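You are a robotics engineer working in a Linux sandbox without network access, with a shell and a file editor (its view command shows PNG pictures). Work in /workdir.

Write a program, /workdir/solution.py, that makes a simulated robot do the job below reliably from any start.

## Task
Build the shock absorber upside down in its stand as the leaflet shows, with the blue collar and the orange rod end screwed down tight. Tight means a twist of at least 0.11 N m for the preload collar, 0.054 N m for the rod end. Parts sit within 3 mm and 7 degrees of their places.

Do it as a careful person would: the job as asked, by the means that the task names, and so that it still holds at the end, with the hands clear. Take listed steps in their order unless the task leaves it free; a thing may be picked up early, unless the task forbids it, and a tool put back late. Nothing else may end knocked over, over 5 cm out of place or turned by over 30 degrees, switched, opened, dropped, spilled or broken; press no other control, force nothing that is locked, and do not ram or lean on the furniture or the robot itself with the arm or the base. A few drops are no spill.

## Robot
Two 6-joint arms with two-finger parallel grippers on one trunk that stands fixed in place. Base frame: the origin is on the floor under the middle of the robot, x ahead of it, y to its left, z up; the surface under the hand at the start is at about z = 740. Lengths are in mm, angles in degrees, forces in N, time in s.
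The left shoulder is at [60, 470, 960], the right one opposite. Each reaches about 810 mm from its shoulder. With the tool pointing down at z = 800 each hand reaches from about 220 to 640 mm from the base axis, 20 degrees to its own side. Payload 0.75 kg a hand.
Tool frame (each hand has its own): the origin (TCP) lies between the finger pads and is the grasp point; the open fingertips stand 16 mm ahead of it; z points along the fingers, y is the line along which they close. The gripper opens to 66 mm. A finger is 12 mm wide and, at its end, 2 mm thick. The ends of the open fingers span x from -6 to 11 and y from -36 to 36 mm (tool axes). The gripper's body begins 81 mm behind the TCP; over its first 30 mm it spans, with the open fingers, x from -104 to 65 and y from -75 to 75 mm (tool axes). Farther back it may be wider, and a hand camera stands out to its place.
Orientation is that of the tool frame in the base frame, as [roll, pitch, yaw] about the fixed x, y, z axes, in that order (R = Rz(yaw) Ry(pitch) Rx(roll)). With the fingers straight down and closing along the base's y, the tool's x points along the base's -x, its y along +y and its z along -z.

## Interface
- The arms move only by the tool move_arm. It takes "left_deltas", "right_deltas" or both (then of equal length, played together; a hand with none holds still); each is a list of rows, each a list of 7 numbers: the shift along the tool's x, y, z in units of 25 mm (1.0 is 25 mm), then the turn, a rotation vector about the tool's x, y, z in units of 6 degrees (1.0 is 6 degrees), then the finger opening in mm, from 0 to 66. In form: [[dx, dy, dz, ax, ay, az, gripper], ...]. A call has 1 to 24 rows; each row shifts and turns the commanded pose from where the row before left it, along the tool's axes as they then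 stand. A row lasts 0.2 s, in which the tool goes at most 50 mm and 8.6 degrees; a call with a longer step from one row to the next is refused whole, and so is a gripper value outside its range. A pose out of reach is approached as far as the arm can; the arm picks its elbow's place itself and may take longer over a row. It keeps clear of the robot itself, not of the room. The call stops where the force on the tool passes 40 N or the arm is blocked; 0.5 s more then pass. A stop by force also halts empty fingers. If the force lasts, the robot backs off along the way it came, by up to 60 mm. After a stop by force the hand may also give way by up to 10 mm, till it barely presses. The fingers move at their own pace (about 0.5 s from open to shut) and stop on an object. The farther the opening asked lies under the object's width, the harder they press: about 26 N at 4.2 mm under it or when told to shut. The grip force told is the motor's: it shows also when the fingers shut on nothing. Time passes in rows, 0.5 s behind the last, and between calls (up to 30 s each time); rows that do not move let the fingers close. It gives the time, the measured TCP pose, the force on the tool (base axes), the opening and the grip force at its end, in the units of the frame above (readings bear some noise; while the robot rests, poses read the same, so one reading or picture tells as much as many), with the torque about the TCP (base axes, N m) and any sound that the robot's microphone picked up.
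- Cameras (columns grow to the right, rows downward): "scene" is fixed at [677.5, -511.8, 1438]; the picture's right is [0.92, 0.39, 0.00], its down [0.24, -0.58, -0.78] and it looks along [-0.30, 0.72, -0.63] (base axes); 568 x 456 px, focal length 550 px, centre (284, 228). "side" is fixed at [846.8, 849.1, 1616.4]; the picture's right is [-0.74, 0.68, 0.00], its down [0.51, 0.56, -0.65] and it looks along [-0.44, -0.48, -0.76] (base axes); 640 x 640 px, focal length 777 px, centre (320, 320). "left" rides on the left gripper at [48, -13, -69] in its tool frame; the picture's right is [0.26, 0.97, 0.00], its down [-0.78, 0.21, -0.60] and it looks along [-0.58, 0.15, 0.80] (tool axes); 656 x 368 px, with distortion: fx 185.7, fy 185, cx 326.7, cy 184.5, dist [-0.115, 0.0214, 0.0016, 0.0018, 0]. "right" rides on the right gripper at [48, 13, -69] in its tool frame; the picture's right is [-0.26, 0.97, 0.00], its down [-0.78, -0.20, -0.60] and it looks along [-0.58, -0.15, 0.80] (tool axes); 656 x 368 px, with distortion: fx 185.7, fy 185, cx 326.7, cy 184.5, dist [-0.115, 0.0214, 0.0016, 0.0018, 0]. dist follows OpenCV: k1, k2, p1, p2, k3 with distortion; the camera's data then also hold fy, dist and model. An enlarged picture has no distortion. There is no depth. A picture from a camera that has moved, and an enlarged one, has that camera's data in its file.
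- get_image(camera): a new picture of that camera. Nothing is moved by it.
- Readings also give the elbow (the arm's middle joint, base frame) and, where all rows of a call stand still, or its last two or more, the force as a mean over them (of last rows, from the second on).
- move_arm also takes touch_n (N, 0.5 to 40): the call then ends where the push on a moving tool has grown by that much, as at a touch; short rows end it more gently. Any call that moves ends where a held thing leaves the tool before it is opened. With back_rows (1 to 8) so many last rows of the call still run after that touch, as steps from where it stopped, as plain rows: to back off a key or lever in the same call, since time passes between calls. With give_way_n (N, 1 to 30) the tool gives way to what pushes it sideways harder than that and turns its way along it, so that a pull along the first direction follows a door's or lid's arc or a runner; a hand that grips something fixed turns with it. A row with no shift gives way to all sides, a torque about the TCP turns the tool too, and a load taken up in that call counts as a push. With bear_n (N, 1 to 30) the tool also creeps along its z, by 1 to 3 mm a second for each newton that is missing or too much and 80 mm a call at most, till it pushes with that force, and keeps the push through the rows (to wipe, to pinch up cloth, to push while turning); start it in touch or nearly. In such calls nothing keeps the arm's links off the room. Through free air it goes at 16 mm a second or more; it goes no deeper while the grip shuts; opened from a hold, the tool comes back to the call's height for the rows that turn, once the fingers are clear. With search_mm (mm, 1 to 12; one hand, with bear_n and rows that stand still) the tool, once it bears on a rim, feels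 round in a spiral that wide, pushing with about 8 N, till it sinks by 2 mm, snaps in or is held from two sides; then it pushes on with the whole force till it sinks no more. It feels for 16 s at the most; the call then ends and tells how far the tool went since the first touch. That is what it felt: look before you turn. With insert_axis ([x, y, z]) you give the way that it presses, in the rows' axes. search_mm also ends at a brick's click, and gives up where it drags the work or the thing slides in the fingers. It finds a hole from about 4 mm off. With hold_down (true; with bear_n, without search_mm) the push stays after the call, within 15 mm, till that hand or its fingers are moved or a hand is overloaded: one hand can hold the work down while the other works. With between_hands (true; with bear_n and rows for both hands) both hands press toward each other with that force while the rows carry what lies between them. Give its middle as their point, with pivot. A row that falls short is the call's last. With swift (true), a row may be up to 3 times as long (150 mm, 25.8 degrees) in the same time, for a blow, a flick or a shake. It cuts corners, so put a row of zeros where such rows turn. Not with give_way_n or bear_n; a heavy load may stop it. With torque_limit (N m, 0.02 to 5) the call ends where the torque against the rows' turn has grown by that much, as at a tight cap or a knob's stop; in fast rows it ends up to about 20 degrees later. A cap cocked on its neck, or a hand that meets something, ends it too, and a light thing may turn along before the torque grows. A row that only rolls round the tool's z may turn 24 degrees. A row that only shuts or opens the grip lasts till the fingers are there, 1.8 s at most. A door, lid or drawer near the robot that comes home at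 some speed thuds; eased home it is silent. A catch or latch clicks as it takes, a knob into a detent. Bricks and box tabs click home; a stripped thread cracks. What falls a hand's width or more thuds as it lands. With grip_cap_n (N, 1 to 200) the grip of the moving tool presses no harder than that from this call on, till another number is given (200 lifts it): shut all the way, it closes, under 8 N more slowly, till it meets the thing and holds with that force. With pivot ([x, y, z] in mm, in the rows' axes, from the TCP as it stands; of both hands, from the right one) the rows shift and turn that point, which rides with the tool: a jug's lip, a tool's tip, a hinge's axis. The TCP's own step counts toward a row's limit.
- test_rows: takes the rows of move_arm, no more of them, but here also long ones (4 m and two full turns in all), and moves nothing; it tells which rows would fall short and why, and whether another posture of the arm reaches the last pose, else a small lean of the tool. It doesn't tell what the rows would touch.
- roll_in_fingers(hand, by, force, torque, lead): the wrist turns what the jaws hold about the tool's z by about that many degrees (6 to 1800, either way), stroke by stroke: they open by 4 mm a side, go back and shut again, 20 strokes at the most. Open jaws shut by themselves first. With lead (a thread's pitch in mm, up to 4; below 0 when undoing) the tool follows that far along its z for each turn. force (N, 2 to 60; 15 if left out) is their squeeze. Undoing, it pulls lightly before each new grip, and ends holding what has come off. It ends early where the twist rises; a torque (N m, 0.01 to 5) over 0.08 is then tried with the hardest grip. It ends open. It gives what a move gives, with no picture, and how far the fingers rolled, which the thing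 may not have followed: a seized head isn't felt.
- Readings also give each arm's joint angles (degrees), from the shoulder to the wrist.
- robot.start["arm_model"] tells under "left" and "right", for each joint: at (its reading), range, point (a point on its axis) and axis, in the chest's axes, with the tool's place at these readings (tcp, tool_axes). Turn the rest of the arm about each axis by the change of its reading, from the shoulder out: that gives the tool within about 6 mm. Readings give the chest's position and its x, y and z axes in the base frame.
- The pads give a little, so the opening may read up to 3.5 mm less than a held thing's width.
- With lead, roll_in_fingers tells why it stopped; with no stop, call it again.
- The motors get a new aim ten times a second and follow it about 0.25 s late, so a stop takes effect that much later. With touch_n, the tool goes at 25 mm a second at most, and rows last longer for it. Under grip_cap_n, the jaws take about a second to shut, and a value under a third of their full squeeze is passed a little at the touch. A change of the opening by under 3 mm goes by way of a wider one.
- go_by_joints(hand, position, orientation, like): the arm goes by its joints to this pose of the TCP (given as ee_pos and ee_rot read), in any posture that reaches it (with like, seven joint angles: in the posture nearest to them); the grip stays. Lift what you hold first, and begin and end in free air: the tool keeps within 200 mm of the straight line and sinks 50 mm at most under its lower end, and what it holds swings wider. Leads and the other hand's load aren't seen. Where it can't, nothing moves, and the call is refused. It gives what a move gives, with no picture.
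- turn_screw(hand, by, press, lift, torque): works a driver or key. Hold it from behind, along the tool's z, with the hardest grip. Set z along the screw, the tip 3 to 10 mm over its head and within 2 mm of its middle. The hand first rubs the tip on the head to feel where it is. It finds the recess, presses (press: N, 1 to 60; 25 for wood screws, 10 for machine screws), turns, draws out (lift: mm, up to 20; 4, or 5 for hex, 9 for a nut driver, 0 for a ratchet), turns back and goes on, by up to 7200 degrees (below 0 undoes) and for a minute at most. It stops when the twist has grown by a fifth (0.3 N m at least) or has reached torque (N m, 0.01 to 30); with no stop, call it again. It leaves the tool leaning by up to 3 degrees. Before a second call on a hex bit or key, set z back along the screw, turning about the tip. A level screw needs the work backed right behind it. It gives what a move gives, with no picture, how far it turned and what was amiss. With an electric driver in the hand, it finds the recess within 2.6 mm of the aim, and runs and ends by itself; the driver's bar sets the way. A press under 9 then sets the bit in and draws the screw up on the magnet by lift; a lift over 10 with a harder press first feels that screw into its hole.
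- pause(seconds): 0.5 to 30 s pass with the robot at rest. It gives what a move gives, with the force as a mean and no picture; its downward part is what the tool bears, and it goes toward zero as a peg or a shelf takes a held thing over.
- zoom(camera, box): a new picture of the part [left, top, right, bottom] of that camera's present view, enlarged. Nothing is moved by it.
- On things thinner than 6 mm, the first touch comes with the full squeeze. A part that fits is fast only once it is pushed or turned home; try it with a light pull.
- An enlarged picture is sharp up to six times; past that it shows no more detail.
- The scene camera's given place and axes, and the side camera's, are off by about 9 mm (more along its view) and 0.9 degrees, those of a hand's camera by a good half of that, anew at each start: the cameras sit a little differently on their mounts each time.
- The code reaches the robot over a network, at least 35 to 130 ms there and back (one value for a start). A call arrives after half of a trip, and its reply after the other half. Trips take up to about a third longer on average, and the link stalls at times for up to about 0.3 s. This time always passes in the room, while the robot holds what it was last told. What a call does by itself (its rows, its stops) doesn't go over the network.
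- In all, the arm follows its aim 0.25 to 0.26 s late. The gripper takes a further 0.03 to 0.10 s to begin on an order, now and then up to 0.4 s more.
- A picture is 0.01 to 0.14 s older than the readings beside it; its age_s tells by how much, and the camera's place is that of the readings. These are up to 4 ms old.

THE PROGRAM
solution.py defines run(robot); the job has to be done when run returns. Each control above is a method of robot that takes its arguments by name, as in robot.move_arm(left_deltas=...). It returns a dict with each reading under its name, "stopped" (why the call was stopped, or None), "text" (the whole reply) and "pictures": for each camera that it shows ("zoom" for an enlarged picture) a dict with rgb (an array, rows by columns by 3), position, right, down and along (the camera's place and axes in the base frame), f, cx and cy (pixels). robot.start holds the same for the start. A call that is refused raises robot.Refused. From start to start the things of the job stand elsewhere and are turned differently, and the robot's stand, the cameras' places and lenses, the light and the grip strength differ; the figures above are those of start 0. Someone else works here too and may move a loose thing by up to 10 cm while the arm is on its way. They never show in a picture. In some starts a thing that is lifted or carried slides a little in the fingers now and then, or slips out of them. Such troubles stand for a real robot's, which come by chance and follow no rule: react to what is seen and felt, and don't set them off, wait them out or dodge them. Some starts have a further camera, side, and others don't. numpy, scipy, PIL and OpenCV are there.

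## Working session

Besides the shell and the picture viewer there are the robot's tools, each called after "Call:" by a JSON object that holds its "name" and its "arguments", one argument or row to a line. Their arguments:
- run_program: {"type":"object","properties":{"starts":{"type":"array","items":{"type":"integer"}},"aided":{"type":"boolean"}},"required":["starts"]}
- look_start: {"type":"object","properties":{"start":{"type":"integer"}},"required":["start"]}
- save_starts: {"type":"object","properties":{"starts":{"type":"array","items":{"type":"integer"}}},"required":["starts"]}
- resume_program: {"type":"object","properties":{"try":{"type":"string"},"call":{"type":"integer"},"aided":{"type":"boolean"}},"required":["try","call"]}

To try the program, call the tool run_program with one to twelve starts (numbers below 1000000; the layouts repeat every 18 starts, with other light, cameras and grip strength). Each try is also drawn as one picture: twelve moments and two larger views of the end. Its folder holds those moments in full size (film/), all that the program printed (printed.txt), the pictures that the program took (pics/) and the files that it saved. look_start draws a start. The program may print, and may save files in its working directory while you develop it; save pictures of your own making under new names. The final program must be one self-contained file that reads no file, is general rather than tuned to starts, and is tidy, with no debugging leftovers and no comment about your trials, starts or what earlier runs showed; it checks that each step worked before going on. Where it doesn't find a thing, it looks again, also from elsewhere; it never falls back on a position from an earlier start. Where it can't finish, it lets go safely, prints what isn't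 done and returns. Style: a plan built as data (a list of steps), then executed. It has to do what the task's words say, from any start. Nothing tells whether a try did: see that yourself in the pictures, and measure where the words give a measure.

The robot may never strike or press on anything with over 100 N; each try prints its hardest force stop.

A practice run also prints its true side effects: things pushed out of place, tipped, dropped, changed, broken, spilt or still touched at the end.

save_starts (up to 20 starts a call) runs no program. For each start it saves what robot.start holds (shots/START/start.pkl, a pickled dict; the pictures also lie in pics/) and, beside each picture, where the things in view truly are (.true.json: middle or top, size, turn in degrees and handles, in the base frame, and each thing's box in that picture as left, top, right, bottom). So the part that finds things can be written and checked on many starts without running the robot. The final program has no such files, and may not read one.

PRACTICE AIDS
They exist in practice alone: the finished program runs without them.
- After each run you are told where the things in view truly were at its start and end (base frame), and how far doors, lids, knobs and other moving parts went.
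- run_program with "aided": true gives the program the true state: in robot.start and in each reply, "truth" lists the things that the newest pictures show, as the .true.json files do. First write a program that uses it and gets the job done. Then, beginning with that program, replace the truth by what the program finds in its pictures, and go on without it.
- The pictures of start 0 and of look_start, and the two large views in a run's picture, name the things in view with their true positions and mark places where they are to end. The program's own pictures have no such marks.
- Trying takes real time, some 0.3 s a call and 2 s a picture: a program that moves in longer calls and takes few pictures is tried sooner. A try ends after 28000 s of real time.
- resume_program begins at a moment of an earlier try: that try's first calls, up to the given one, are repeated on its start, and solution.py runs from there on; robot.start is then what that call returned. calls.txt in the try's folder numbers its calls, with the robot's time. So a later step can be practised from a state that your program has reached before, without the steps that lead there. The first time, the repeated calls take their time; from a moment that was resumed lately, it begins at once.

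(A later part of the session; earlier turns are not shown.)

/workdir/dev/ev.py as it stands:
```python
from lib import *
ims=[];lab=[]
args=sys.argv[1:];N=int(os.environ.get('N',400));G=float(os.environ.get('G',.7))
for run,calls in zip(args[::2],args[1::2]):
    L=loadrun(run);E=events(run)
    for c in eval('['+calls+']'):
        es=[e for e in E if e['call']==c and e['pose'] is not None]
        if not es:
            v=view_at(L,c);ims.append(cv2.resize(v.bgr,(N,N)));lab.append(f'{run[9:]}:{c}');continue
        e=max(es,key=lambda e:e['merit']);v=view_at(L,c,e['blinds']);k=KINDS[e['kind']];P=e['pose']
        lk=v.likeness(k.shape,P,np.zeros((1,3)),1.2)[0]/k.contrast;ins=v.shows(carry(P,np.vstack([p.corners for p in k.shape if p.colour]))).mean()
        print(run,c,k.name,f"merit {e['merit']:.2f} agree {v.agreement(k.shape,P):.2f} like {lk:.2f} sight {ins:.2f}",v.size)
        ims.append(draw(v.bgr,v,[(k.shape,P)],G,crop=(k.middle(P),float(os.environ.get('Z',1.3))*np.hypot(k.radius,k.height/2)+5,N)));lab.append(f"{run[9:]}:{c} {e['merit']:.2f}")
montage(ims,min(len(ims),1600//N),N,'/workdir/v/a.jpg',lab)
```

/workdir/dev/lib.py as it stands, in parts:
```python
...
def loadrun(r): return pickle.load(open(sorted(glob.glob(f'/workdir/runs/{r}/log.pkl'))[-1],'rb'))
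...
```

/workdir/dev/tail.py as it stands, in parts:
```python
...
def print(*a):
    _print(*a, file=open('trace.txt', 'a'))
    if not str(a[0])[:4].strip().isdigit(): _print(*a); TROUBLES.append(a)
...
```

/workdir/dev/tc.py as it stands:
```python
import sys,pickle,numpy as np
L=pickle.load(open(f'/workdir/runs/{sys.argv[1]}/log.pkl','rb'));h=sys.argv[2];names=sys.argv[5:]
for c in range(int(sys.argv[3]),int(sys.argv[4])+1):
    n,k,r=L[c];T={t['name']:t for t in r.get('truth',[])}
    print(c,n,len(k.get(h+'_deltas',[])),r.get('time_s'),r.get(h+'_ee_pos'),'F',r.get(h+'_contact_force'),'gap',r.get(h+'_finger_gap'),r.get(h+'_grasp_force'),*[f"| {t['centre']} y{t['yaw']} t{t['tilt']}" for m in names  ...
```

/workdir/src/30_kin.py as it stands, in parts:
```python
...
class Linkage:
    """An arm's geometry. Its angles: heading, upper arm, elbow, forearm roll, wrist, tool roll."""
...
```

```bash
cd /workdir; awk '$1>=111 && $1<=262 || !($1+0)' runs/029_start120/trace.txt | grep -v "settle\|^  File\|^   *[~^a-z]" | cut -c1-190 | head -90; cd dev; python tc.py 029_start120 left 165 182 "shock body" | cut -c1-200
```

```text
   0 STEP raise the hands  t=0 real=0 cpu=0
 111    !! FAKE DROP shock body [480.3  40.4 844.6]
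 114       grip left 0 -> 0.0
put the shock body into the stand: fake drop
 117     travel left [472. 177. 921.] err [ 1.7 -1.4  5.6] q [-35. -47.  58.  -0.  78. -14.]
 118       see stand 0.98 [452.  184.1 755.6] y8.6 t0.0 | err [-3.   1.1  0.6] y-172 t0
 119       see shock body 0.00 none
 120     travel left [458. 164. 921.] err [-0.4  0.8  1.5] q [-37. -47.  59.  -0.  78.  34.]
 121       see stand 0.90 [452.1 184.8 756. ] y8.7 t0.0 | err [-2.9  1.8  1. ] y-172 t0
 122       see shock body 0.00 none
 123     travel left [471. 195. 921.] err [0.2 0.7 0.7] q [-34. -49.  62.   0.  77. -63.]
 124       see stand 0.95 [452.5 184.4 755.4] y8.7 t0.0 | err [-2.5  1.4  0.4] y-172 t0
 125       see shock body 0.00 none
 126     travel left [ 300.  150. 1045.] err [-2.6  1.   2.2] q [-53. -71.  72.  -0.  89. -38.]
 129     travel left [ 380.  110. 1045.] err [-0.1 -1.1 -2.5] q [-50. -56.  51.   3.  92. -34.]
 132     travel left [ 430.  130. 1045.] err [ 0.6 -0.5  0.9] q [-45. -59.  56.   7.  80. -31.]
 138     travel right [ 300. -150. 1045.] err [-1.1  1.7 -3.4] q [ 54. -70.  72.  -1.  89.  38.]
 141     travel right [ 380. -110. 1045.] err [-1.1 -0.8 -1.2] q [ 50. -56.  51.  -3.  92.  35.]
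 144     travel right [ 430. -130. 1045.] err [ 1.9  0.9 -0.6] q [ 45. -59.  56.  -7.  80.  31.]
 146     recognise shock body True [537.2  81.8 752. ] y58.4 t90.0 | err [-2.8  1.8 -2. ] y-120 t87
 146     recognise coil spring True [312.3 -23.9 772. ] y61.6 t0.0 | err [-1.7  0.1  0. ] y-140 t0
 146     recognise preload collar True [359.  112.5 744.5] y173.8 t0.0 | err [-3.   0.5  0.5] y-65 t0
 146     recognise rod end True [512.1 155.3 746. ] y169.0 t90.0 | err [-3.9  1.3  1. ] y168 t96
 146     recognise spring seat True [387.8 -69.5 752. ] y-118.9 t0.0 | err [-1.2 -0.5  0. ] y-27 t0
 146     recognise bump stop True [331.4  48.9 745.2] y109.1 t0.0 | err [-1.6 -0.1  0.2] y-152 t0
 146     grasp shock body 9.8 left direct=False lean 100 q [-40. -19.  37.   1.  61.  -8.]
 150     travel left [519.  94. 853.] err [ 1.3  3.  -9.4] q [-40. -29.  42.   2.  68.  -9.]
 151       see shock body 0.70 [539.6  82.5 753.5] y56.2 t87.6 | err [-0.4  2.5 -0.5] y-120 t87
 151       see shock body 0.69 [539.4  82.6 753.9] y57.0 t87.7 | err [-0.6  2.6 -0.1] y-120 t87
 151       see shock body 0.77 [539.7  82.4 753.3] y59.9 t87.3 | err [-0.3  2.4 -0.7] y-120 t87
 151       see shock body 0.76 [539.7  82.4 753.3] y60.0 t87.4 | err [-0.3  2.4 -0.7] y-120 t87
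 151       see shock body 0.76 [539.7  82.4 753.4] y60.0 t87.4 | err [-0.3  2.4 -0.6] y-120 t87
 151       see shock body 0.66 [540.   82.3 752.9] y-147.0 t86.9 | err [-0.   2.3 -1.1] y-120 t87
 151       see shock body 0.67 [540.1  82.2 752.8] y-127.4 t86.7 | err [ 0.1  2.2 -1.2] y-120 t87
 151       see shock body 0.69 [540.2  82.2 752.8] y-126.6 t86.6 | err [ 0.2  2.2 -1.2] y-120 t87
 151       see shock body 0.68 [539.9  82.4 753. ] y-124.3 t87.2 | err [-0.1  2.4 -1. ] y-120 t87
 151     grasp shock body 10.7 left direct=False lean 100 q [-37. -19.  38.  -7.  61.  -1.]
 152     travel left [528. 105. 854.] err [-2.4 -1.3 -6.3] q [-36. -29.  42.  -7.  68.  -1.]
 154       see shock body 0.80 [539.5  82.2 753.8] y59.7 t87.6 | err [-0.5  2.2 -0.2] y-120 t87
 154       see shock body 0.80 [539.5  82.2 753.8] y59.7 t87.7 | err [-0.5  2.2 -0.2] y-120 t87
 154       see shock body 0.72 [539.6  82.2 753.7] y-172.9 t87.5 | err [-0.4  2.2 -0.3] y-120 t87
 154       see shock body 0.69 [539.7  82.1 753.6] y-127.9 t87.3 | err [-0.3  2.1 -0.4] y-120 t87
 154       see shock body 0.72 [539.7  82.2 753.6] y-126.9 t87.5 | err [-0.3  2.2 -0.4] y-120 t87
 154       see shock body 0.68 [539.7  82.1 753.5] y-124.9 t87.3 | err [-0.3  2.1 -0.5] y-120 t87
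 154       see shock body 0.75 [539.5  82.3 753.9] y-123.9 t87.7 | err [-0.5  2.3 -0.1] y-120 t87
 154       see shock body 0.76 [539.4  82.3 754. ] y-123.8 t87.8 | err [-0.6  2.3  0. ] y-120 t87
 154       see shock body 0.82 [539.5  82.2 753.8] y-120.4 t87.6 | err [-0.5  2.2 -0.2] y-120 t87
 160       see shock body 0.72 [539.9  82.6 754.2] y59.6 t87.8 | err [-0.1  2.6  0.2] y-120 t87
 160       see shock body 0.71 [539.9  82.6 754.2] y59.6 t87.8 | err [-0.1  2.6  0.2] y-120 t87
 160       see shock body 0.59 [540.   82.5 754. ] y-138.9 t87.5 | err [ 0.   2.5 -0. ] y-120 t87
 160       see shock body 0.60 [540.   82.4 754. ] y-127.3 t87.4 | err [ 0.   2.4 -0. ] y-120 t87
 160       see shock body 0.63 [540.   82.5 754. ] y-126.2 t87.7 | err [ 0.   2.5 -0. ] y-120 t87
 160       see shock body 0.65 [539.9  82.6 754.1] y-123.9 t87.6 | err [-0.1  2.6  0.1] y-120 t87
 160       see shock body 0.65 [539.9  82.6 754.2] y-123.9 t87.7 | err [-0.1  2.6  0.2] y-120 t87
 160       see shock body 0.63 [539.8  82.7 754.2] y-123.5 t87.9 | err [-0.2  2.7  0.2] y-120 t87
 160       see shock body 0.71 [539.9  82.6 754.2] y-120.4 t87.7 | err [-0.1  2.6  0.2] y-120 t87
 161       grip left 0 -> 18.5
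 162       see shock body 0.71 [539.6  82.4 754. ] y60.1 t87.6 | err [-0.4  2.4  0. ] y-120 t87
 162       see shock body 0.71 [539.6  82.4 754. ] y60.1 t87.6 | err [-0.4  2.4  0. ] y-120 t87
 162       in hand [ 3.   0.2 11.5] axis [-56.8  -0. ] gap 18.5
 167       see shock body 0.76 [540.3  82.6 789.4] y60.9 t86.9 | err [-0.7  1.6 -0.6] y-119 t87
 167       in hand [ 2.6  0.3 12.2] axis [-56.9  -0.2] gap 18.5
 167   set_down shock body
 169     travel left [332. 205. 794.] err [1.6 0.3 7. ] q [-43. -59. 108.  -4.  35.  20.]
 170       see shock body 0.78 [336.9 200.1 788.8] y31.1 t89.1 | err [-1.1 -1.9 -1.2] y-149 t89
 170       in hand [ 2.5  0.3 12.6] axis [-56.9  -0.3] gap 18.5
 175       lower to 751.5 True (-0.4,0.1,8.9|2) (-0.0,-0.3,5.7|3) (0.4,-0.6,2.3|2) (0.6,-0.6,-0.5|2)
 177     grasp shock body 16.4 left direct=False lean 50 q [-48. -26.  64.   8.  92.   9.]
 179     travel left [365. 148. 828.] err [-0.7  0.7 -4.3] q [-50. -21.  40.   7. 111.  12.]
 180       see shock body 0.44 [340.1 201.5 751.6] y29.2 t90.7 | err [-1.9 -0.5  1.6] y-154 t93
 180       see shock body 0.38 [340.  201.5 751.6] y23.6 t90.4 | err [-2.  -0.5  1.6] y-154 t93
 180       see shock body 0.64 [339.  202.  749.4] y-106.0 t92.6 | err [-3.   0.  -0.6] y-154 t93
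 180       see shock body 0.56 [339.  201.8 749.9] y-146.5 t92.7 | err [-3.  -0.2 -0.1] y-154 t93
 180       see shock body 0.33 [340.1 201.7 752.2] y-147.1 t93.9 | err [-1.9 -0.3  2.2] y-154 t93
 180       see shock body 0.31 [339.9 201.8 752.2] y-148.4 t94.4 | err [-2.1 -0.2  2.2] y-154 t93
 180       see shock body 0.34 [339.7 201.8 751.9] y-149.8 t93.9 | err [-2.3 -0.2  1.9] y-154 t93
 180       see shock body 0.46 [340.  201.7 751. ] y-150.5 t91.4 | err [-2.  -0.3  1. ] y-154 t93
 180       see shock body 0.48 [340.1 201.9 750.7] y-151.4 t91.9 | err [-1.9 -0.1  0.7] y-154 t93
 180     grasp shock body 16.5 left direct=False lean 50 q [-49. -26.  64.  10.  91.   8.]
 181     travel left [365. 147. 826.] err [ 0.1 -0.8 -2.6] q [-51. -21.  40.   9. 110.  10.]
 183       see shock body 0.66 [339.6 201.8 749.2] y-73.6 t92.6 | err [-2.4 -0.2 -0.8] y-154 t93
 183       see shock body 0.62 [339.6 201.8 749.2] y-145.5 t93.0 | err [-2.4 -0.2 -0.8] y-154 t93
 183       see shock body 0.63 [339.5 201.9 748.9] y-148.3 t93.5 | err [-2.5 -0.1 -1.1] y-154 t93
 183       see shock body 0.66 [339.5 201.9 749. ] y-150.3 t93.1 | err [-2.5 -0.1 -1. ] y-154 t93
 183       see shock body 0.66 [339.5 201.9 749. ] y-150.7 t93.1 | err [-2.5 -0.1 -1. ] y-154 t93
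 183       see shock body 0.75 [339.7 201.8 749.2] y-152.9 t92.9 | err [-2.3 -0.2 -0.8] y-154 t93
 183       see shock body 0.75 [339.7 201.8 749.2] y-153.0 t92.9 | err [-2.3 -0.2 -0.8] y-154 t93
 183       see shock body 0.76 [339.5 201.9 749. ] y-153.4 t93.1 | err [-2.5 -0.1 -1. ] y-154 t93
 183       see shock body 0.68 [339.6 201.8 749.3] y-154.7 t92.7 | err [-2.4 -0.2 -0.7] y-154 t93
 190       see shock body 0.80 [339.7 201.6 749.4] y26.5 t92.8 | err [-2.3 -0.4 -0.6] y-154 t93
165 move_arm 5 335.1 [536.7, 79.7, 785.2] F [4.6, -2.9, -4.2] gap 18.5 33.0 | [542.0, 80.0, 774.0] y-119.0 t87
166 move_arm 4 336.4 [535.8, 80.5, 800.6] F [9.5, -7.2, -4.5] gap 18.5 32.5 | [541.0, 81.0, 790.0] y-119.0 t87
167 zoom 0 None None F None gap None None | [541.0, 81.0, 790.0] y-119.0 t87
168 move_arm 24 342.3 [426.1, 135.0, 836.2] F [7.1, -5.6, -2.2] gap 18.5 33.0 | [430.0, 136.0, 825.0] y-136.0 t88
169 move_arm 19 346.6 [334.7, 200.0, 801.3] F [0.6, -0.9, 1.3] gap 18.5 33.7 | [338.0, 202.0, 790.0] y-149.0 t89
170 zoom 0 None None F None gap None None | [338.0, 202.0, 790.0] y-149.0 t89
171 move_arm 6 348.6 [332.0, 200.2, 775.4] F [-2.7, 3.8, 1.7] gap 18.5 32.8 | [335.0, 202.0, 764.0] y-152.0 t90
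172 move_arm 4 349.9 [332.4, 199.6, 772.5] F [-3.2, 2.3, 1.7] gap 18.5 33.2 | [336.0, 201.0, 761.0] y-152.0 t90
173 move_arm 4 351.3 [332.7, 199.2, 769.4] F [-3.0, 3.0, 2.7] gap 18.5 32.5 | [336.0, 201.0, 758.0] y-152.0 t90
174 move_arm 4 352.6 [333.1, 198.9, 766.1] F [-3.7, 2.3, 2.5] gap 18.5 33.1 | [337.0, 201.0, 755.0] y-151.0 t90
175 move_arm 4 354.0 [333.3, 198.9, 763.3] F [-2.5, 3.0, 2.0] gap 18.5 33.1 | [337.0, 200.0, 752.0] y-151.0 t90
176 move_arm 1 355.0 [333.8, 196.4, 763.6] F [-1.3, 1.0, 0.5] gap 32.5 0.0 | [342.0, 202.0, 750.0] y-154.0 t93
177 move_arm 7 356.9 [333.0, 199.2, 815.5] F [3.8, -3.7, -3.7] gap 32.5 0.0 | [342.0, 202.0, 750.0] y-154.0 t93
178 move_arm 24 365.3 [363.6, 157.2, 808.2] F [-4.6, 6.5, 0.7] gap 33.6 0.0 | [342.0, 202.0, 750.0] y-154.0 t93
179 move_arm 20 369.9 [366.4, 143.6, 820.3] F [-7.0, 8.4, 2.0] gap 33.6 0.1 | [342.0, 202.0, 750.0] y-154.0 t93
180 zoom 0 None None F None gap None None | [342.0, 202.0, 750.0] y-154.0 t93
181 move_arm 4 375.2 [367.2, 141.6, 819.7] F [7.5, -10.7, -2.2] gap 33.6 0.1 | [342.0, 202.0, 750.0] y-154.0 t93
182 move_arm 5 376.8 [350.3, 181.4, 777.4] F [6.5, -7.5, -3.6] gap 33.6 0.0 | [342.0, 202.0, 750.0] y-154.0 t93
```

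```bash
cd /workdir; awk '$1>=190 && $1<=262' runs/029_start120/trace.txt | grep -v "settle" | awk '!($1==190 && n++>1)' | cut -c1-230 | head -60; echo ....; awk '$1>=262 && $1<=800' runs/029_start120/trace.txt | grep -A1 "lower to 76[0-9]" | grep -v "^--" | sed -E 's/(True|False).*(\([^)]*\))$/\1 \2/' | paste - - | cut -c1-200
```

```text
 190       see shock body 0.80 [339.7 201.6 749.4] y26.5 t92.8 | err [-2.3 -0.4 -0.6] y-154 t93
 190       see shock body 0.80 [339.7 201.7 749.4] y26.4 t92.9 | err [-2.3 -0.3 -0.6] y-154 t93
 191       grip left 0 -> 18.5
 192       see shock body 0.71 [340.3 201.7 749.4] y-103.3 t92.8 | err [-1.7 -0.3 -0.6] y-154 t93
 192       see shock body 0.71 [340.3 201.7 749.4] y-102.5 t92.9 | err [-1.7 -0.3 -0.6] y-154 t93
 192       in hand [ 3.6  0.1 11.3] axis [-46.   0.] gap 18.5
 197       see shock body 0.70 [338.6 202.9 784.9] y-105.0 t92.7 | err [-2.4 -0.1 -1.1] y-154 t93
 197       see shock body 0.70 [338.6 202.9 784.9] y-104.7 t92.7 | err [-2.4 -0.1 -1.1] y-154 t93
 197       in hand [ 3.6  0.3 11.5] axis [-45.8   0.1] gap 18.5
 197   set_down shock body
 199     travel left [317. 225. 830.] err [ 2.6 -0.9  2.4] q [-30. -36.  74. -24.  99. 157.]
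 200       see shock body 0.66 [312.8 224.1 829.9] y-0.1 t1.5 | err [-3.2 -0.9  0.9] y122 t1
 200       see shock body 0.66 [312.8 224.1 829.9] y-0.1 t1.5 | err [-3.2 -0.9  0.9] y122 t1
 200       in hand [ 3.7  0.2 11.3] axis [-46.2   0. ] gap 18.5
 210       lower to 739.5 True (1.1,-1.5,10.5|1) (1.1,-1.8,7.8|2) (1.3,-1.7,4.5|3) (1.2,-1.8,1.1|2) (1.6,-2.0,1.0|6) (1.6,-2.1,1.1|8) (1.9,-2.2,1.0|11) (1.8,-2.2,1.2|-1) (2.0,-2.3,1.1|2)
 212     grasp shock body 0.0 left direct=True lean 0 q [-44. -60. 108.   0.  42.   1.]
 215     travel left [312. 223. 892.] err [-0.7  0.2  0.1] q [-45. -71. 103.   0.  58.   0.]
 216       see shock body 0.85 [311.9 222.9 797.4] y0.0 t0.4 | err [-3.1 -1.1  0.4] y122 t0
 216     grasp shock body 0.0 left direct=True lean 0 q [-44. -60. 107.  -0.  42.   1.]
 217     travel left [314. 221. 892.] err [-1.9  1.1 -1.4] q [-44. -71. 103.  -0.  58.   1.]
 219       see shock body 0.79 [312.4 222.7 797.3] y0.0 t0.3 | err [-2.6 -1.3  0.3] y122 t0
 223       see shock body 0.77 [312.8 222.8 797.2] y0.0 t0.3 | err [-2.2 -1.2  0.2] y122 t0
 224       grip left 0 -> 18.5
 225       see shock body 0.76 [313.  223.1 797.4] y-0.1 t0.3 | err [-2.  -0.9 -0.6] y122 t0
 225       in hand [ 3.1  0.2 11.4] axis [-0.4 -0.3] gap 18.5
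 225       trim left -0.1
 230       see shock body 0.74 [313.5 223.1 833.8] y0.3 t0.3 | err [-1.5 -0.9 -0.2] y123 t0
 230       see shock body 0.74 [313.5 223.1 833.8] y0.3 t0.3 | err [-1.5 -0.9 -0.2] y123 t0
 230       in hand [ 3.   0.3 11.4] axis [-0.4 -0.3] gap 18.5
 230   insert shock body
 232     travel left [472. 169. 850.] err [ 0.1 -1.3  1. ] q [-36. -41.  63.  -1.  68.   1.]
 233       see shock body 0.83 [470.3 170.  846.9] y8.3 t0.4 | err [-1.7  1.  -0.1] y131 t1
 233       in hand [ 3.1  0.2 11.4] axis [-0.6 -0.3] gap 18.5
 234       see stand 0.99 [452.6 184.7 755.4] y8.7 t0.0 | err [-2.4  1.7  0.4] y-172 t0
 237       lower to 775.4 True (0.2,0.2,2.8|2) (0.5,-0.1,0.5|2)
 238       see shock body 0.83 [453.1 184.3 833.4] y8.6 t0.4 | err [-1.9  1.3  0.4] y131 t0
 238       in hand [ 3.1  0.2 11.4] axis [-0.7 -0.2] gap 18.5
 244       lower to 766.4 False (-0.3,0.5,5.9|2) (-0.5,-0.3,3.4|7) (-0.5,-0.3,3.4|8) (-0.4,-0.3,3.4|8) (-0.1,-0.5,3.4|9) (-0.3,-0.4,3.5|4)
 245       see shock body 0.85 [452.4 183.9 827.4] y8.2 t0.6 | err [-1.6  0.9 -0.6] y131 t0
 245       in hand [ 3.1  0.2 11.4] axis [-0.9 -0.2] gap 18.5
 247     travel left [470. 167. 850.] err [-0.4  0.6  3.1] q [-36. -42.  63.  -0.  68.   8.]
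 248       see shock body 0.84 [467.8 169.9 849. ] y8.8 t0.3 | err [-1.2  0.9  0. ] y123 t0
 248       in hand [ 3.1  0.2 11.4] axis [-1.  -0.3] gap 18.5
 249       see stand 0.98 [452.9 184.6 755.2] y8.7 t0.0 | err [-2.1  1.6  0.2] y-172 t0
 252       lower to 775.2 True (-0.4,0.1,3.2|2) (0.2,0.5,0.3|0)
 253       see shock body 0.82 [453.1 185.2 833. ] y8.7 t0.3 | err [-1.9  1.2 -0. ] y123 t0
 253       in hand [ 3.1  0.2 11.4] axis [-1.  -0.2] gap 18.5
....
 264       lower to 766.2 False (-0.4,-0.5,3.2|4)	 265       see shock body 0.81 [452.8 184.1 827.3] y8.6 t3.4 | err [-2.2  1.1  0.3] y123 t3
 280       lower to 766.4 False (-1.3,1.0,3.6|2)	 281       see shock body 0.82 [451.  185.1 827.8] y8.8 t1.9 | err [-2.   1.1  0.8] y140 t2
 295       lower to 766.3 False (-0.5,0.5,3.6|3)	 296       see shock body 0.81 [450.6 185.8 827.5] y8.5 t1.7 | err [-1.4  0.8 -0.5] y131 t1
 316       lower to 766.4 False (-0.8,0.1,3.6|3)	 317       see shock body 0.82 [452.8 183.7 827.8] y8.9 t1.4 | err [-2.2  1.7  0.8] y132 t2
 339       lower to 766.6 False (-1.6,0.7,3.1|2)	 340       see shock body 0.76 [451.3 185.4 827.4] y8.6 t3.6 | err [-1.7  0.4  0.4] y110 t3
 358       lower to 766.5 False (-1.6,0.3,2.9|4)	 359       see shock body 0.80 [450.8 184.9 826.8] y8.6 t2.6 | err [-1.2  0.9 -0.2] y154 t3
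 373       lower to 766.3 False (-0.8,0.6,4.0|2)	 374       see shock body 0.83 [451.7 185.1 827.8] y8.5 t0.3 | err [-1.3  0.1 -0.2] y87 t0
 393       lower to 766.5 True (0.1,-0.0,1.1|2)	 396       lower to 761.5 False (0.7,0.2,6.0|2)
 397       see shock body 0.82 [452.6 185.4 825.2] y9.1 t0.6 | err [-1.4  1.4  0.2] y178 t1	 413       lower to 766.4 False (-1.6,1.1,3.9|2)
 414       see shock body 0.79 [450.7 185.3 827.8] y8.2 t0.3 | err [-2.3  0.3 -0.2] y64 t0	 432       lower to 766.5 True (-0.9,0.6,1.4|2)
 434       lower to 761.5 False (-0.2,0.3,6.1|2)	 435       see shock body 0.79 [452.  184.8 825. ] y8.3 t0.6 | err [-2.   1.8  0. ] y-161 t1
 449       lower to 766.4 False (-0.2,-0.2,3.1|3)	 450       see shock body 0.79 [452.1 184.2 827.2] y8.5 t0.7 | err [-2.9  0.2  0.2] y42 t1
 500       lower to 766.1 False (-1.7,-0.7,3.0|0)	 501       see shock body 0.84 [451.  183.6 826.8] y7.9 t0.4 | err [-2.   0.6 -0.2] y41 t0
 516       lower to 766.5 False (-1.1,2.2,2.3|2)	 517       see shock body 0.73 [450.9 186.7 826.1] y8.2 t2.8 | err [-2.1  0.7 -0.9] y33 t4
 530       lower to 766.1 False (-1.5,1.4,3.5|1)	 531       see shock body 0.80 [450.8 185.8 827.6] y8.3 t0.5 | err [-2.2  0.8 -0.4] y50 t0
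 555       lower to 766.2 False (-1.0,2.2,3.8|1)	 556       see shock body 0.80 [450.8 187.9 827.1] y8.6 t1.1 | err [-2.2  0.9 -0.9] y42 t1
 576       lower to 766.4 False (-2.0,1.3,2.2|2)	 577       see shock body 0.78 [450.5 184.  826.2] y8.1 t0.7 | err [-1.5 -0.  -0.8] y41 t1
 600       lower to 766.0 False (-0.5,1.6,1.9|1)	 601       see shock body 0.77 [452.1 186.3 825.3] y8.4 t2.1 | err [-2.9  0.3 -0.7] y20 t3
 614       lower to 766.1 False (0.5,-1.0,3.4|2)	 615       see shock body 0.22 [453.3 183.3 826.8] y8.4 t0.5 | err [-0.7  0.3 -0.2] y64 t3
 629       lower to 766.1 True (-1.3,0.7,1.6|1)	 631       lower to 761.1 False (-0.5,0.3,5.9|1)
 632       see shock body 0.82 [451.8 184.7 824.8] y-171.3 t0.6 | err [-2.2  1.7 -0.2] y177 t1	 654       lower to 766.3 False (-3.2,0.6,3.8|1)
 655       see shock body 0.80 [449.9 184.6 827.8] y8.5 t1.3 | err [-1.1  0.6 -0.2] y87 t1	 676       lower to 766.4 False (-2.9,0.2,2.6|3)
 677       see shock body 0.67 [450.2 183.8 825.8] y-171.2 t1.4 | err [-1.8  1.8 -1.2] y154 t2	 692       lower to 766.0 False (-1.7,1.3,4.0|2)
 693       see shock body 0.82 [450.6 185.5 827.6] y9.1 t0.4 | err [-1.4  1.5 -0.4] y111 t1	 705       lower to 765.9 False (-3.2,2.7,4.2|0)
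 706       see shock body 0.83 [449.4 186.3 827.5] y-171.3 t1.3 | err [-1.6  1.3 -0.5] y132 t1	 756       lower to 765.7 False (-1.9,0.8,3.5|4)
 757       see shock body 0.84 [450.3 185.8 827. ] y-171.5 t1.6 | err [-1.7  0.8 -1. ] y125 t2	 775       lower to 765.7 False (-2.5,1.5,3.4|3)
 776       see shock body 0.81 [450.3 185.1 827. ] y-171.3 t1.4 | err [-1.7  1.1 -1. ] y117 t2	 791       lower to 765.8 False (0.6,0.1,3.8|0)
 792       see shock body 0.83 [452.4 185.1 827. ] y-171.1 t1.6 | err [-1.6  1.1 -1. ] y133 t1	
```

```bash
cd /workdir; awk '$1>=170 && $1<=190' runs/029_start115/trace.txt | grep -v "see " | cut -c1-200; echo; awk '$1>=300 && $1<=325' runs/029_start105/trace.txt | grep -v "see " | cut -c1-200; cd dev; python - <<'E'
from lib import *
L=loadrun('029_start115');K=Linkage(L[0][2],'left');print(K.low,K.high)
for c in range(176,186):
    if 'qc' in L[c][2]: print(c,L[c][2]['qc'],L[c][2]['q'],L[c][2]['left_ee_pos'])
L=loadrun('029_start105')
for c in range(312,322):
    if 'qc' in L[c][2]: print(c,L[c][2]['qc'],L[c][2]['q'],L[c][2]['left_ee_pos'])
E
awk '$1>=150 && $1<=175' ../runs/029_start109/trace.txt | grep -v "see " | cut -c1-200; cat ../src/30_kin.py | sed -n 1,200p
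```

```text
 178       lower to 739.5 False (2.2,-2.7,9.5|2) (2.9,-3.8,5.8|2) (4.0,-4.4,2.2|2) (4.4,-4.7,1.8|9) (2.1,-1.9,2.0|2) (2.2,-1.9,1.8|9) (2.6,-1.9,2.0|11) (2.5,-1.8,2.1|1)
 180     grasp shock body 0.0 left direct=True lean 0 q [-36. -59. 106.   0.  43. -21.]
 181    !! left hand out of reach, approached as far as the arm can: row 6 (row 6: joint 5 at its end (1 is at the shoulder); short by 16.0 mm and 0.0 degrees)
 182    !! left hand out of reach, approached as far as the arm can: row 1 (row 1: joint 5 at its end (1 is at the shoulder); short by 9.0 mm and 0.0 degrees)
 182     grasp shock body 0.2 left direct=True lean 0 q [-36. -59. 106.  -0.  43.  24.]
 185     travel left [352. 257. 892.] err [-0.8  0.1  7.7] q [-36. -71. 102.  -0.  59.  24.]
 186     grasp shock body 0.2 left direct=True lean 0 q [-36. -59. 106.   0.  43.  24.]
 187     travel left [353. 255. 892.] err [-0.3  0.4 -1.3] q [-36. -69. 101.  -0.  59.  24.]
 190       settle [-0.4  0.4  8.3] [-0.4 -0.6  0.1] ang 0.2 F3

 300     grasp coil spring 3.3 left direct=True lean 20 q [-46. -17.  29.   0.  58.  -1.]
 301     travel left [494.  23. 885.] err [-1.4  0.5 -1.2] q [-46. -32.  41.   0.  61.  -1.]
 304       settle [-1.8  3.  10.3] [-0.1  0.2  0.5] ang 0.3 F0
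 313       settle [-0.9 -0.8  4.4] [ 1.3 -1.5  2.7] [-1.7  2.3 -5.2] [-1.5  2.2 -4.2] [ 1.  -0.9 -0.6] [-0.6  0.6 -2.1] [-1.5  1.7 -4.3] [0.4 0.7 1.2] [-0.3 -0.2  0.3] ang 0.0 F-3
 314       settle [-0.5 -0.   0. ] ang 0.0 F0
 315       grip left 0 -> 24.8
 316       in hand [ 2.8 -0.  12. ] axis [-19.8   0. ] gap 24.8
 316       trim left -0.1
 317    !! left hand out of reach, approached as far as the arm can: row 4 (row 4: joint 2 at its end (1 is at the shoulder); short by 4.0 mm and 1.0 degrees)
 318   insert coil spring
 320     travel left [421.  90. 949.] err [ 0.8 -0.6  1. ] q [-44. -56.  71.  -7.  56.  20.]
 321       in hand [ 2.8 -0.  12. ] axis [-19.8   0. ] gap 24.4
 323       shaft tip off [ -0.1  -0.  115. ] [410.2 109.  812.7] y104.0 t0.1 | err [-2.8 -0.  -0.3] y-78 t0
[-175.   -182.78   -9.24 -175.   -105.02 -175.  ] [175.    -8.78 166.76 175.   125.98 175.  ]
176 [ -48.89  -23.78   61.97   22.39  107.57 -156.88] [ -48.91  -24.21   61.69   22.71  108.41 -156.21] [352.1, 246.4, 802.5]
177 [ -48.89  -23.55   61.78   22.37  107.42 -156.95] [ -48.91  -24.13   61.54   22.78  108.55 -156.22] [352.4, 246.3, 802.7]
178 [ -48.89  -24.78   62.17   22.47  108.19 -156.61] [ -48.92  -24.08   61.48   22.81  108.66 -156.22] [352.4, 246.3, 802.8]
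179 [ -48.89  -24.78   62.17   22.47  108.19 -156.61] [ -48.89  -24.15   61.57   22.73  108.55 -156.38] [352.3, 246.4, 802.7]
180 [ -51.08  -20.36   46.94   22.77  118.95 -153.47] [ -50.89  -20.09   46.44   22.95  119.4  -153.22] [363.1, 204.8, 831.8]
181 [ -50.97  -27.91   46.32   24.96  125.75 -149.61] [ -50.97  -27.91   46.32   24.96  125.75 -149.61] [363.6, 204.2, 905.8]
182 [ -50.99  -29.35   47.15   25.06  125.65 -149.31] [ -50.99  -29.35   47.15   25.06  125.65 -149.31] [362.9, 205.3, 913.8]
185 [-35.9  -70.55 101.3   -0.88  59.5   26.37] [-36.05 -71.23 101.17  -0.88  59.88  26.39] [348.7, 256.6, 900.1]
312 [-46.91 -18.79  28.99   3.05  57.49  -4.  ] [-46.69 -16.61  27.82   2.96  58.61  -3.79] [516.6, -1.5, 801.9]
313 [-46.61 -18.78  29.75   2.57  57.07  -3.7 ] [-46.67 -16.64  28.08   2.54  58.25  -3.65] [515.9, -2.3, 800.9]
315 [-46.61 -18.78  29.75   2.57  57.07  -3.7 ] [-46.66 -16.67  28.13   2.54  58.24  -3.65] [515.9, -2.2, 801.0]
317 [-46.28  -7.15   2.1    2.37  80.36  -3.19] [-46.28  -7.15   2.1    2.37  80.36  -3.19] [517.1, 3.7, 831.5]
318 [-46.28 -28.78  18.48   2.37  80.67  -3.04] [-46.17 -28.43  20.86   2.33  78.97  -3.36] [502.0, 21.0, 956.0]
320 [-44.92 -56.51  69.52  -5.06  56.99  17.53] [-44.83 -55.83  70.36  -5.27  56.44  17.61] [423.3, 87.3, 949.6]
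 150       settle [-2.7 -3.8  6.8] [ 2.  -0.5  0.8] [ 0.5 -0.5  0.2] ang 0.3 F1
 153       settle [ 3.  -5.   8.1] [ 2.8 -5.   8.2] [ 0.  -0.6  8.3] ang 0.2 F2
 164       settle [ 0.1 -0.8  8.4] [1.9 1.3 8. ] [1.9 1.3 8. ] [1.8 1.2 8. ] [-3.4 -0.9  8.8] [-3.9 -1.   8.6] [-1.2  1.2 10.4] [-0.5  1.  10.3] [-0.3  0.9 10.2] [ 0.8 -0.4 10.8] [ 0.2 -1.6  8.6] ang 
 165       grip right 0 -> 17.8
 166       in hand [-1.4 -0.2 19.5] axis [-44.   -0.2] gap 17.8
 171       in hand [-3.2 -0.2 20.9] axis [-52.1   0.1] gap 17.2
 171   set_down shock body
 172    !! stopped in row 24 (right hand): the held thing left the tool; the commanded pose is now the measured one
# -------------------------------------------------------------- kinematics

class Linkage:
    """An arm's geometry. Its angles: heading, upper arm, elbow, forearm roll, wrist, tool roll."""

    FLANGE = turn(Y, 90)

    def __init__(self, start, hand):
        model = start["arm_model"][hand]
        chest = np.round(start["chest position"])
        points = np.array(model["point"])
        self.shoulder = chest + points[1]
        self.upper, self.fore = norm(points[3] - points[1]), norm(points[5] - points[3])
        self.tool = norm(model["tcp"] - points[5])
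        pose = shift(chest + model["tcp"])
        pose[:3, :3] = np.transpose(model["tool_axes"])
        used = [0, 1, 3, 4, 5, 6]
        zero = (self.angles(pose) - np.array(model["at"])[used]) * [0, 1, 1, 0, 1, 0]
        self.low, self.high = np.array(model["range"])[used].T + zero

    def joints(self, q):
        """The elbow's place and the tool's pose."""
        q = np.moveaxis(np.asarray(q, float), -1, 0)
        elbow = shift(self.shoulder) @ turn(Z, q[0]) @ turn(Y, q[1]) @ shift(X * self.upper)
        wrist = elbow @ turn(Y, q[2]) @ shift(X * self.fore) @ turn(X, q[3]) @ turn(Y, q[4])
        return origin(elbow), wrist @ turn(X, q[5]) @ shift(X * self.tool) @ self.FLANGE

    def pose(self, q):
        return self.joints(q)[1]

    def angles(self, pose):
        """The angles for a pose, elbow up and wrist bent; out of reach the elbow is straight."""
        reach = origin(pose) - axis_of(pose) * self.tool - self.shoulder
        length = norm(reach)
        cosine = (length ** 2 - self.upper ** 2 - self.fore ** 2) / (2 * self.upper * self.fore)
        elbow = np.arccos(np.clip(cosine, -1, 1))
        raised = np.arctan2(self.fore * np.sin(elbow), self.upper + self.fore * np.cos(elbow))
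        upper, elbow = np.degrees([-np.arcsin(reach[..., 2] / length) - raised, elbow])
        m = turn(Y, -upper - elbow) @ turn(Z, -heading(reach)) @ pose @ self.FLANGE.T
        wrist = np.degrees([np.arctan2(m[..., 1, 0], -m[..., 2, 0]), np.arccos(np.clip(m[..., 0, 0], -1, 1)),
                            np.arctan2(m[..., 0, 1], m[..., 0, 2])])
        return np.stack([heading(reach), upper, elbow, *wrist], -1)


def read_pose(reply, hand):
    pose = shift(reply[hand + "_ee_pos"])
    pose[:3, :3] = Rotation.from_euler("xyz", reply[hand + "_ee_rot"], degrees=True).as_matrix()
    return pose


def camera_pose(picture):
    pose = shift(picture["position"])
    pose[:3, :3] = Rotation.from_matrix(np.c_[picture["right"], picture["down"], picture["along"]]).as_matrix()
    return pose
```

```bash
cd /workdir/dev; export OMP_NUM_THREADS=1 OPENBLAS_NUM_THREADS=1; awk '$1>=138 && $1<=150' ../runs/029_start109/trace.txt | grep -v "see \|recog" | cut -c1-200; python tc.py 029_start109 right 148 166 "shock body" "lamp board jig" "shock parts holder"| cut -c1-200; Z=2 N=530 python ev.py 029_start109 144,148,154
```

```text
 140     travel right [ 430. -130. 1045.] err [ 0.3 -0.8  1.6] q [ 45. -59.  56.  -7.  80.  31.]
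 142     grasp shock body 25.9 right direct=False lean 50 q [ 36. -21.  52.  46.  35. 106.]
 144     travel right [515. -80. 828.] err [-1.4  2.5 -1. ] q [ 32. -36.  69.  48.  36. 101.]
 145     grasp shock body 26.3 right direct=False lean 50 q [ 36. -20.  50.  45.  35. 107.]
 146     travel right [517. -78. 826.] err [-0.7 -0.1  1. ] q [ 32. -36.  68.  47.  37. 102.]
 150       settle [-2.7 -3.8  6.8] [ 2.  -0.5  0.8] [ 0.5 -0.5  0.2] ang 0.3 F1
148 zoom 0 None None F None gap None None | [542.0, -24.0, 750.0] y-15.0 t93 | [585.0, -60.0, 749.0] y-90.0 t0 | [455.0, -110.0, 751.0] y-93.0 t0
149 move_arm 5 307.0 [536.1, -34.4, 770.6] F [-3.3, -3.4, 2.6] gap 33.7 0.0 | [542.0, -24.0, 750.0] y-15.0 t93 | [585.0, -60.0, 749.0] y-90.0 t0 | [455.0, -110.0, 751.0] y-93.0 t0
150 move_arm 4 308.3 [534.8, -34.4, 770.0] F [-6.0, -3.6, 1.2] gap 33.7 0.0 | [542.0, -24.0, 750.0] y-15.0 t93 | [585.0, -60.0, 749.0] y-90.0 t0 | [455.0, -110.0, 751.0] y-93.0 t0
151 move_arm 5 309.9 [540.0, -27.7, 764.0] F [-9.2, -7.7, 6.9] gap 33.3 0.0 | [542.0, -24.0, 750.0] y-15.0 t93 | [586.0, -59.0, 749.0] y-90.0 t0 | [455.0, -110.0, 751.0] y-93.0 t0
152 move_arm 1 310.6 [539.9, -27.6, 764.2] F [-5.2, -4.1, 3.7] gap 33.7 0.1 | [542.0, -24.0, 750.0] y-15.0 t93 | [586.0, -59.0, 749.0] y-90.0 t0 | [455.0, -110.0, 751.0] y-93.0 t0
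153 move_arm 4 312.0 [537.2, -23.1, 764.5] F [-6.0, -4.8, 2.4] gap 33.7 0.0 | [542.0, -24.0, 750.0] y-15.0 t93 | [586.0, -58.0, 749.0] y-91.0 t0 | [455.0, -110.0, 751.0] y-93.0 t0
154 zoom 0 None None F None gap None None | [542.0, -24.0, 750.0] y-15.0 t93 | [586.0, -58.0, 749.0] y-91.0 t0 | [455.0, -110.0, 751.0] y-93.0 t0
155 move_arm 5 314.5 [538.9, -21.1, 764.0] F [-4.7, -5.1, 7.5] gap 33.3 0.0 | [542.0, -24.0, 750.0] y-15.0 t93 | [586.0, -58.0, 749.0] y-91.0 t0 | [455.0, -110.0, 751.0] y-93.0 t0
156 move_arm 1 315.3 [538.9, -21.1, 764.0] F [0.9, -1.0, 4.3] gap 33.3 0.1 | [542.0, -24.0, 750.0] y-15.0 t93 | [586.0, -58.0, 749.0] y-91.0 t0 | [455.0, -110.0, 751.0] y-93.0 t0
157 move_arm 1 316.0 [538.8, -21.1, 764.0] F [2.4, 0.7, 3.8] gap 33.7 0.2 | [542.0, -24.0, 750.0] y-15.0 t93 | [586.0, -58.0, 749.0] y-91.0 t0 | [455.0, -110.0, 751.0] y-93.0 t0
158 move_arm 3 317.2 [533.8, -23.2, 764.9] F [7.9, 6.7, -4.3] gap 33.7 0.4 | [542.0, -24.0, 750.0] y-15.0 t93 | [586.0, -58.0, 749.0] y-90.0 t0 | [455.0, -110.0, 751.0] y-93.0 t0
159 move_arm 3 318.4 [533.3, -23.2, 764.7] F [-5.0, -4.9, 0.9] gap 33.7 0.0 | [542.0, -24.0, 750.0] y-15.0 t93 | [586.0, -58.0, 749.0] y-90.0 t0 | [455.0, -110.0, 751.0] y-93.0 t0
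160 move_arm 4 319.7 [536.0, -21.1, 766.4] F [-5.7, -4.7, 3.6] gap 33.7 0.1 | [542.0, -24.0, 750.0] y-15.0 t93 | [586.0, -58.0, 749.0] y-90.0 t0 | [455.0, -110.0, 751.0] y-93.0 t0
161 move_arm 4 321.1 [536.7, -21.4, 766.3] F [-3.3, -2.4, 2.9] gap 33.7 0.1 | [542.0, -24.0, 750.0] y-15.0 t93 | [586.0, -58.0, 749.0] y-90.0 t0 | [455.0, -110.0, 751.0] y-93.0 t0
162 move_arm 4 322.4 [536.8, -21.4, 766.2] F [-4.9, -2.3, 2.3] gap 33.7 0.0 | [542.0, -24.0, 750.0] y-15.0 t93 | [586.0, -58.0, 749.0] y-90.0 t0 | [455.0, -110.0, 751.0] y-93.0 t0
163 move_arm 4 323.8 [537.9, -22.8, 766.6] F [-5.2, -4.2, 1.7] gap 33.7 0.2 | [542.0, -24.0, 750.0] y-15.0 t93 | [586.0, -58.0, 749.0] y-90.0 t0 | [455.0, -110.0, 751.0] y-93.0 t0
164 move_arm 3 325.1 [537.4, -23.9, 764.6] F [-1.8, -0.7, 4.3] gap 33.7 0.0 | [542.0, -24.0, 750.0] y-15.0 t93 | [586.0, -58.0, 749.0] y-90.0 t0 | [455.0, -110.0, 751.0] y-93.0 t0
165 move_arm 1 326.0 [538.8, -24.1, 764.9] F [3.3, 1.3, 4.5] gap 17.8 33.1 | [545.0, -24.0, 750.0] y-12.0 t93 | [586.0, -58.0, 749.0] y-92.0 t0 | [455.0, -110.0, 751.0] y-93.0 t0
166 zoom 0 None None F None gap None None | [545.0, -24.0, 750.0] y-12.0 t93 | [586.0, -58.0, 749.0] y-92.0 t0 | [455.0, -110.0, 751.0] y-93.0 t0Traceback (most recent call last):
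  File "/workdir/dev/ev.py", line 9, in <module>
    v=view_at(L,c);ims.append(cv2.resize(v.bgr,(N,N)));lab.append(f'{run[9:]}:{c}');continue
  File "/workdir/dev/lib.py", line 66, in view_at
    r=L[call][2];p=dict(r['pictures']['zoom']);bgr=cv2.imdecode(p['rgb'],1);p['rgb']=bgr[...,::-1]
                        ~~~~~~~~~~~~~^^^^^^^^
KeyError: 'zoom'
```

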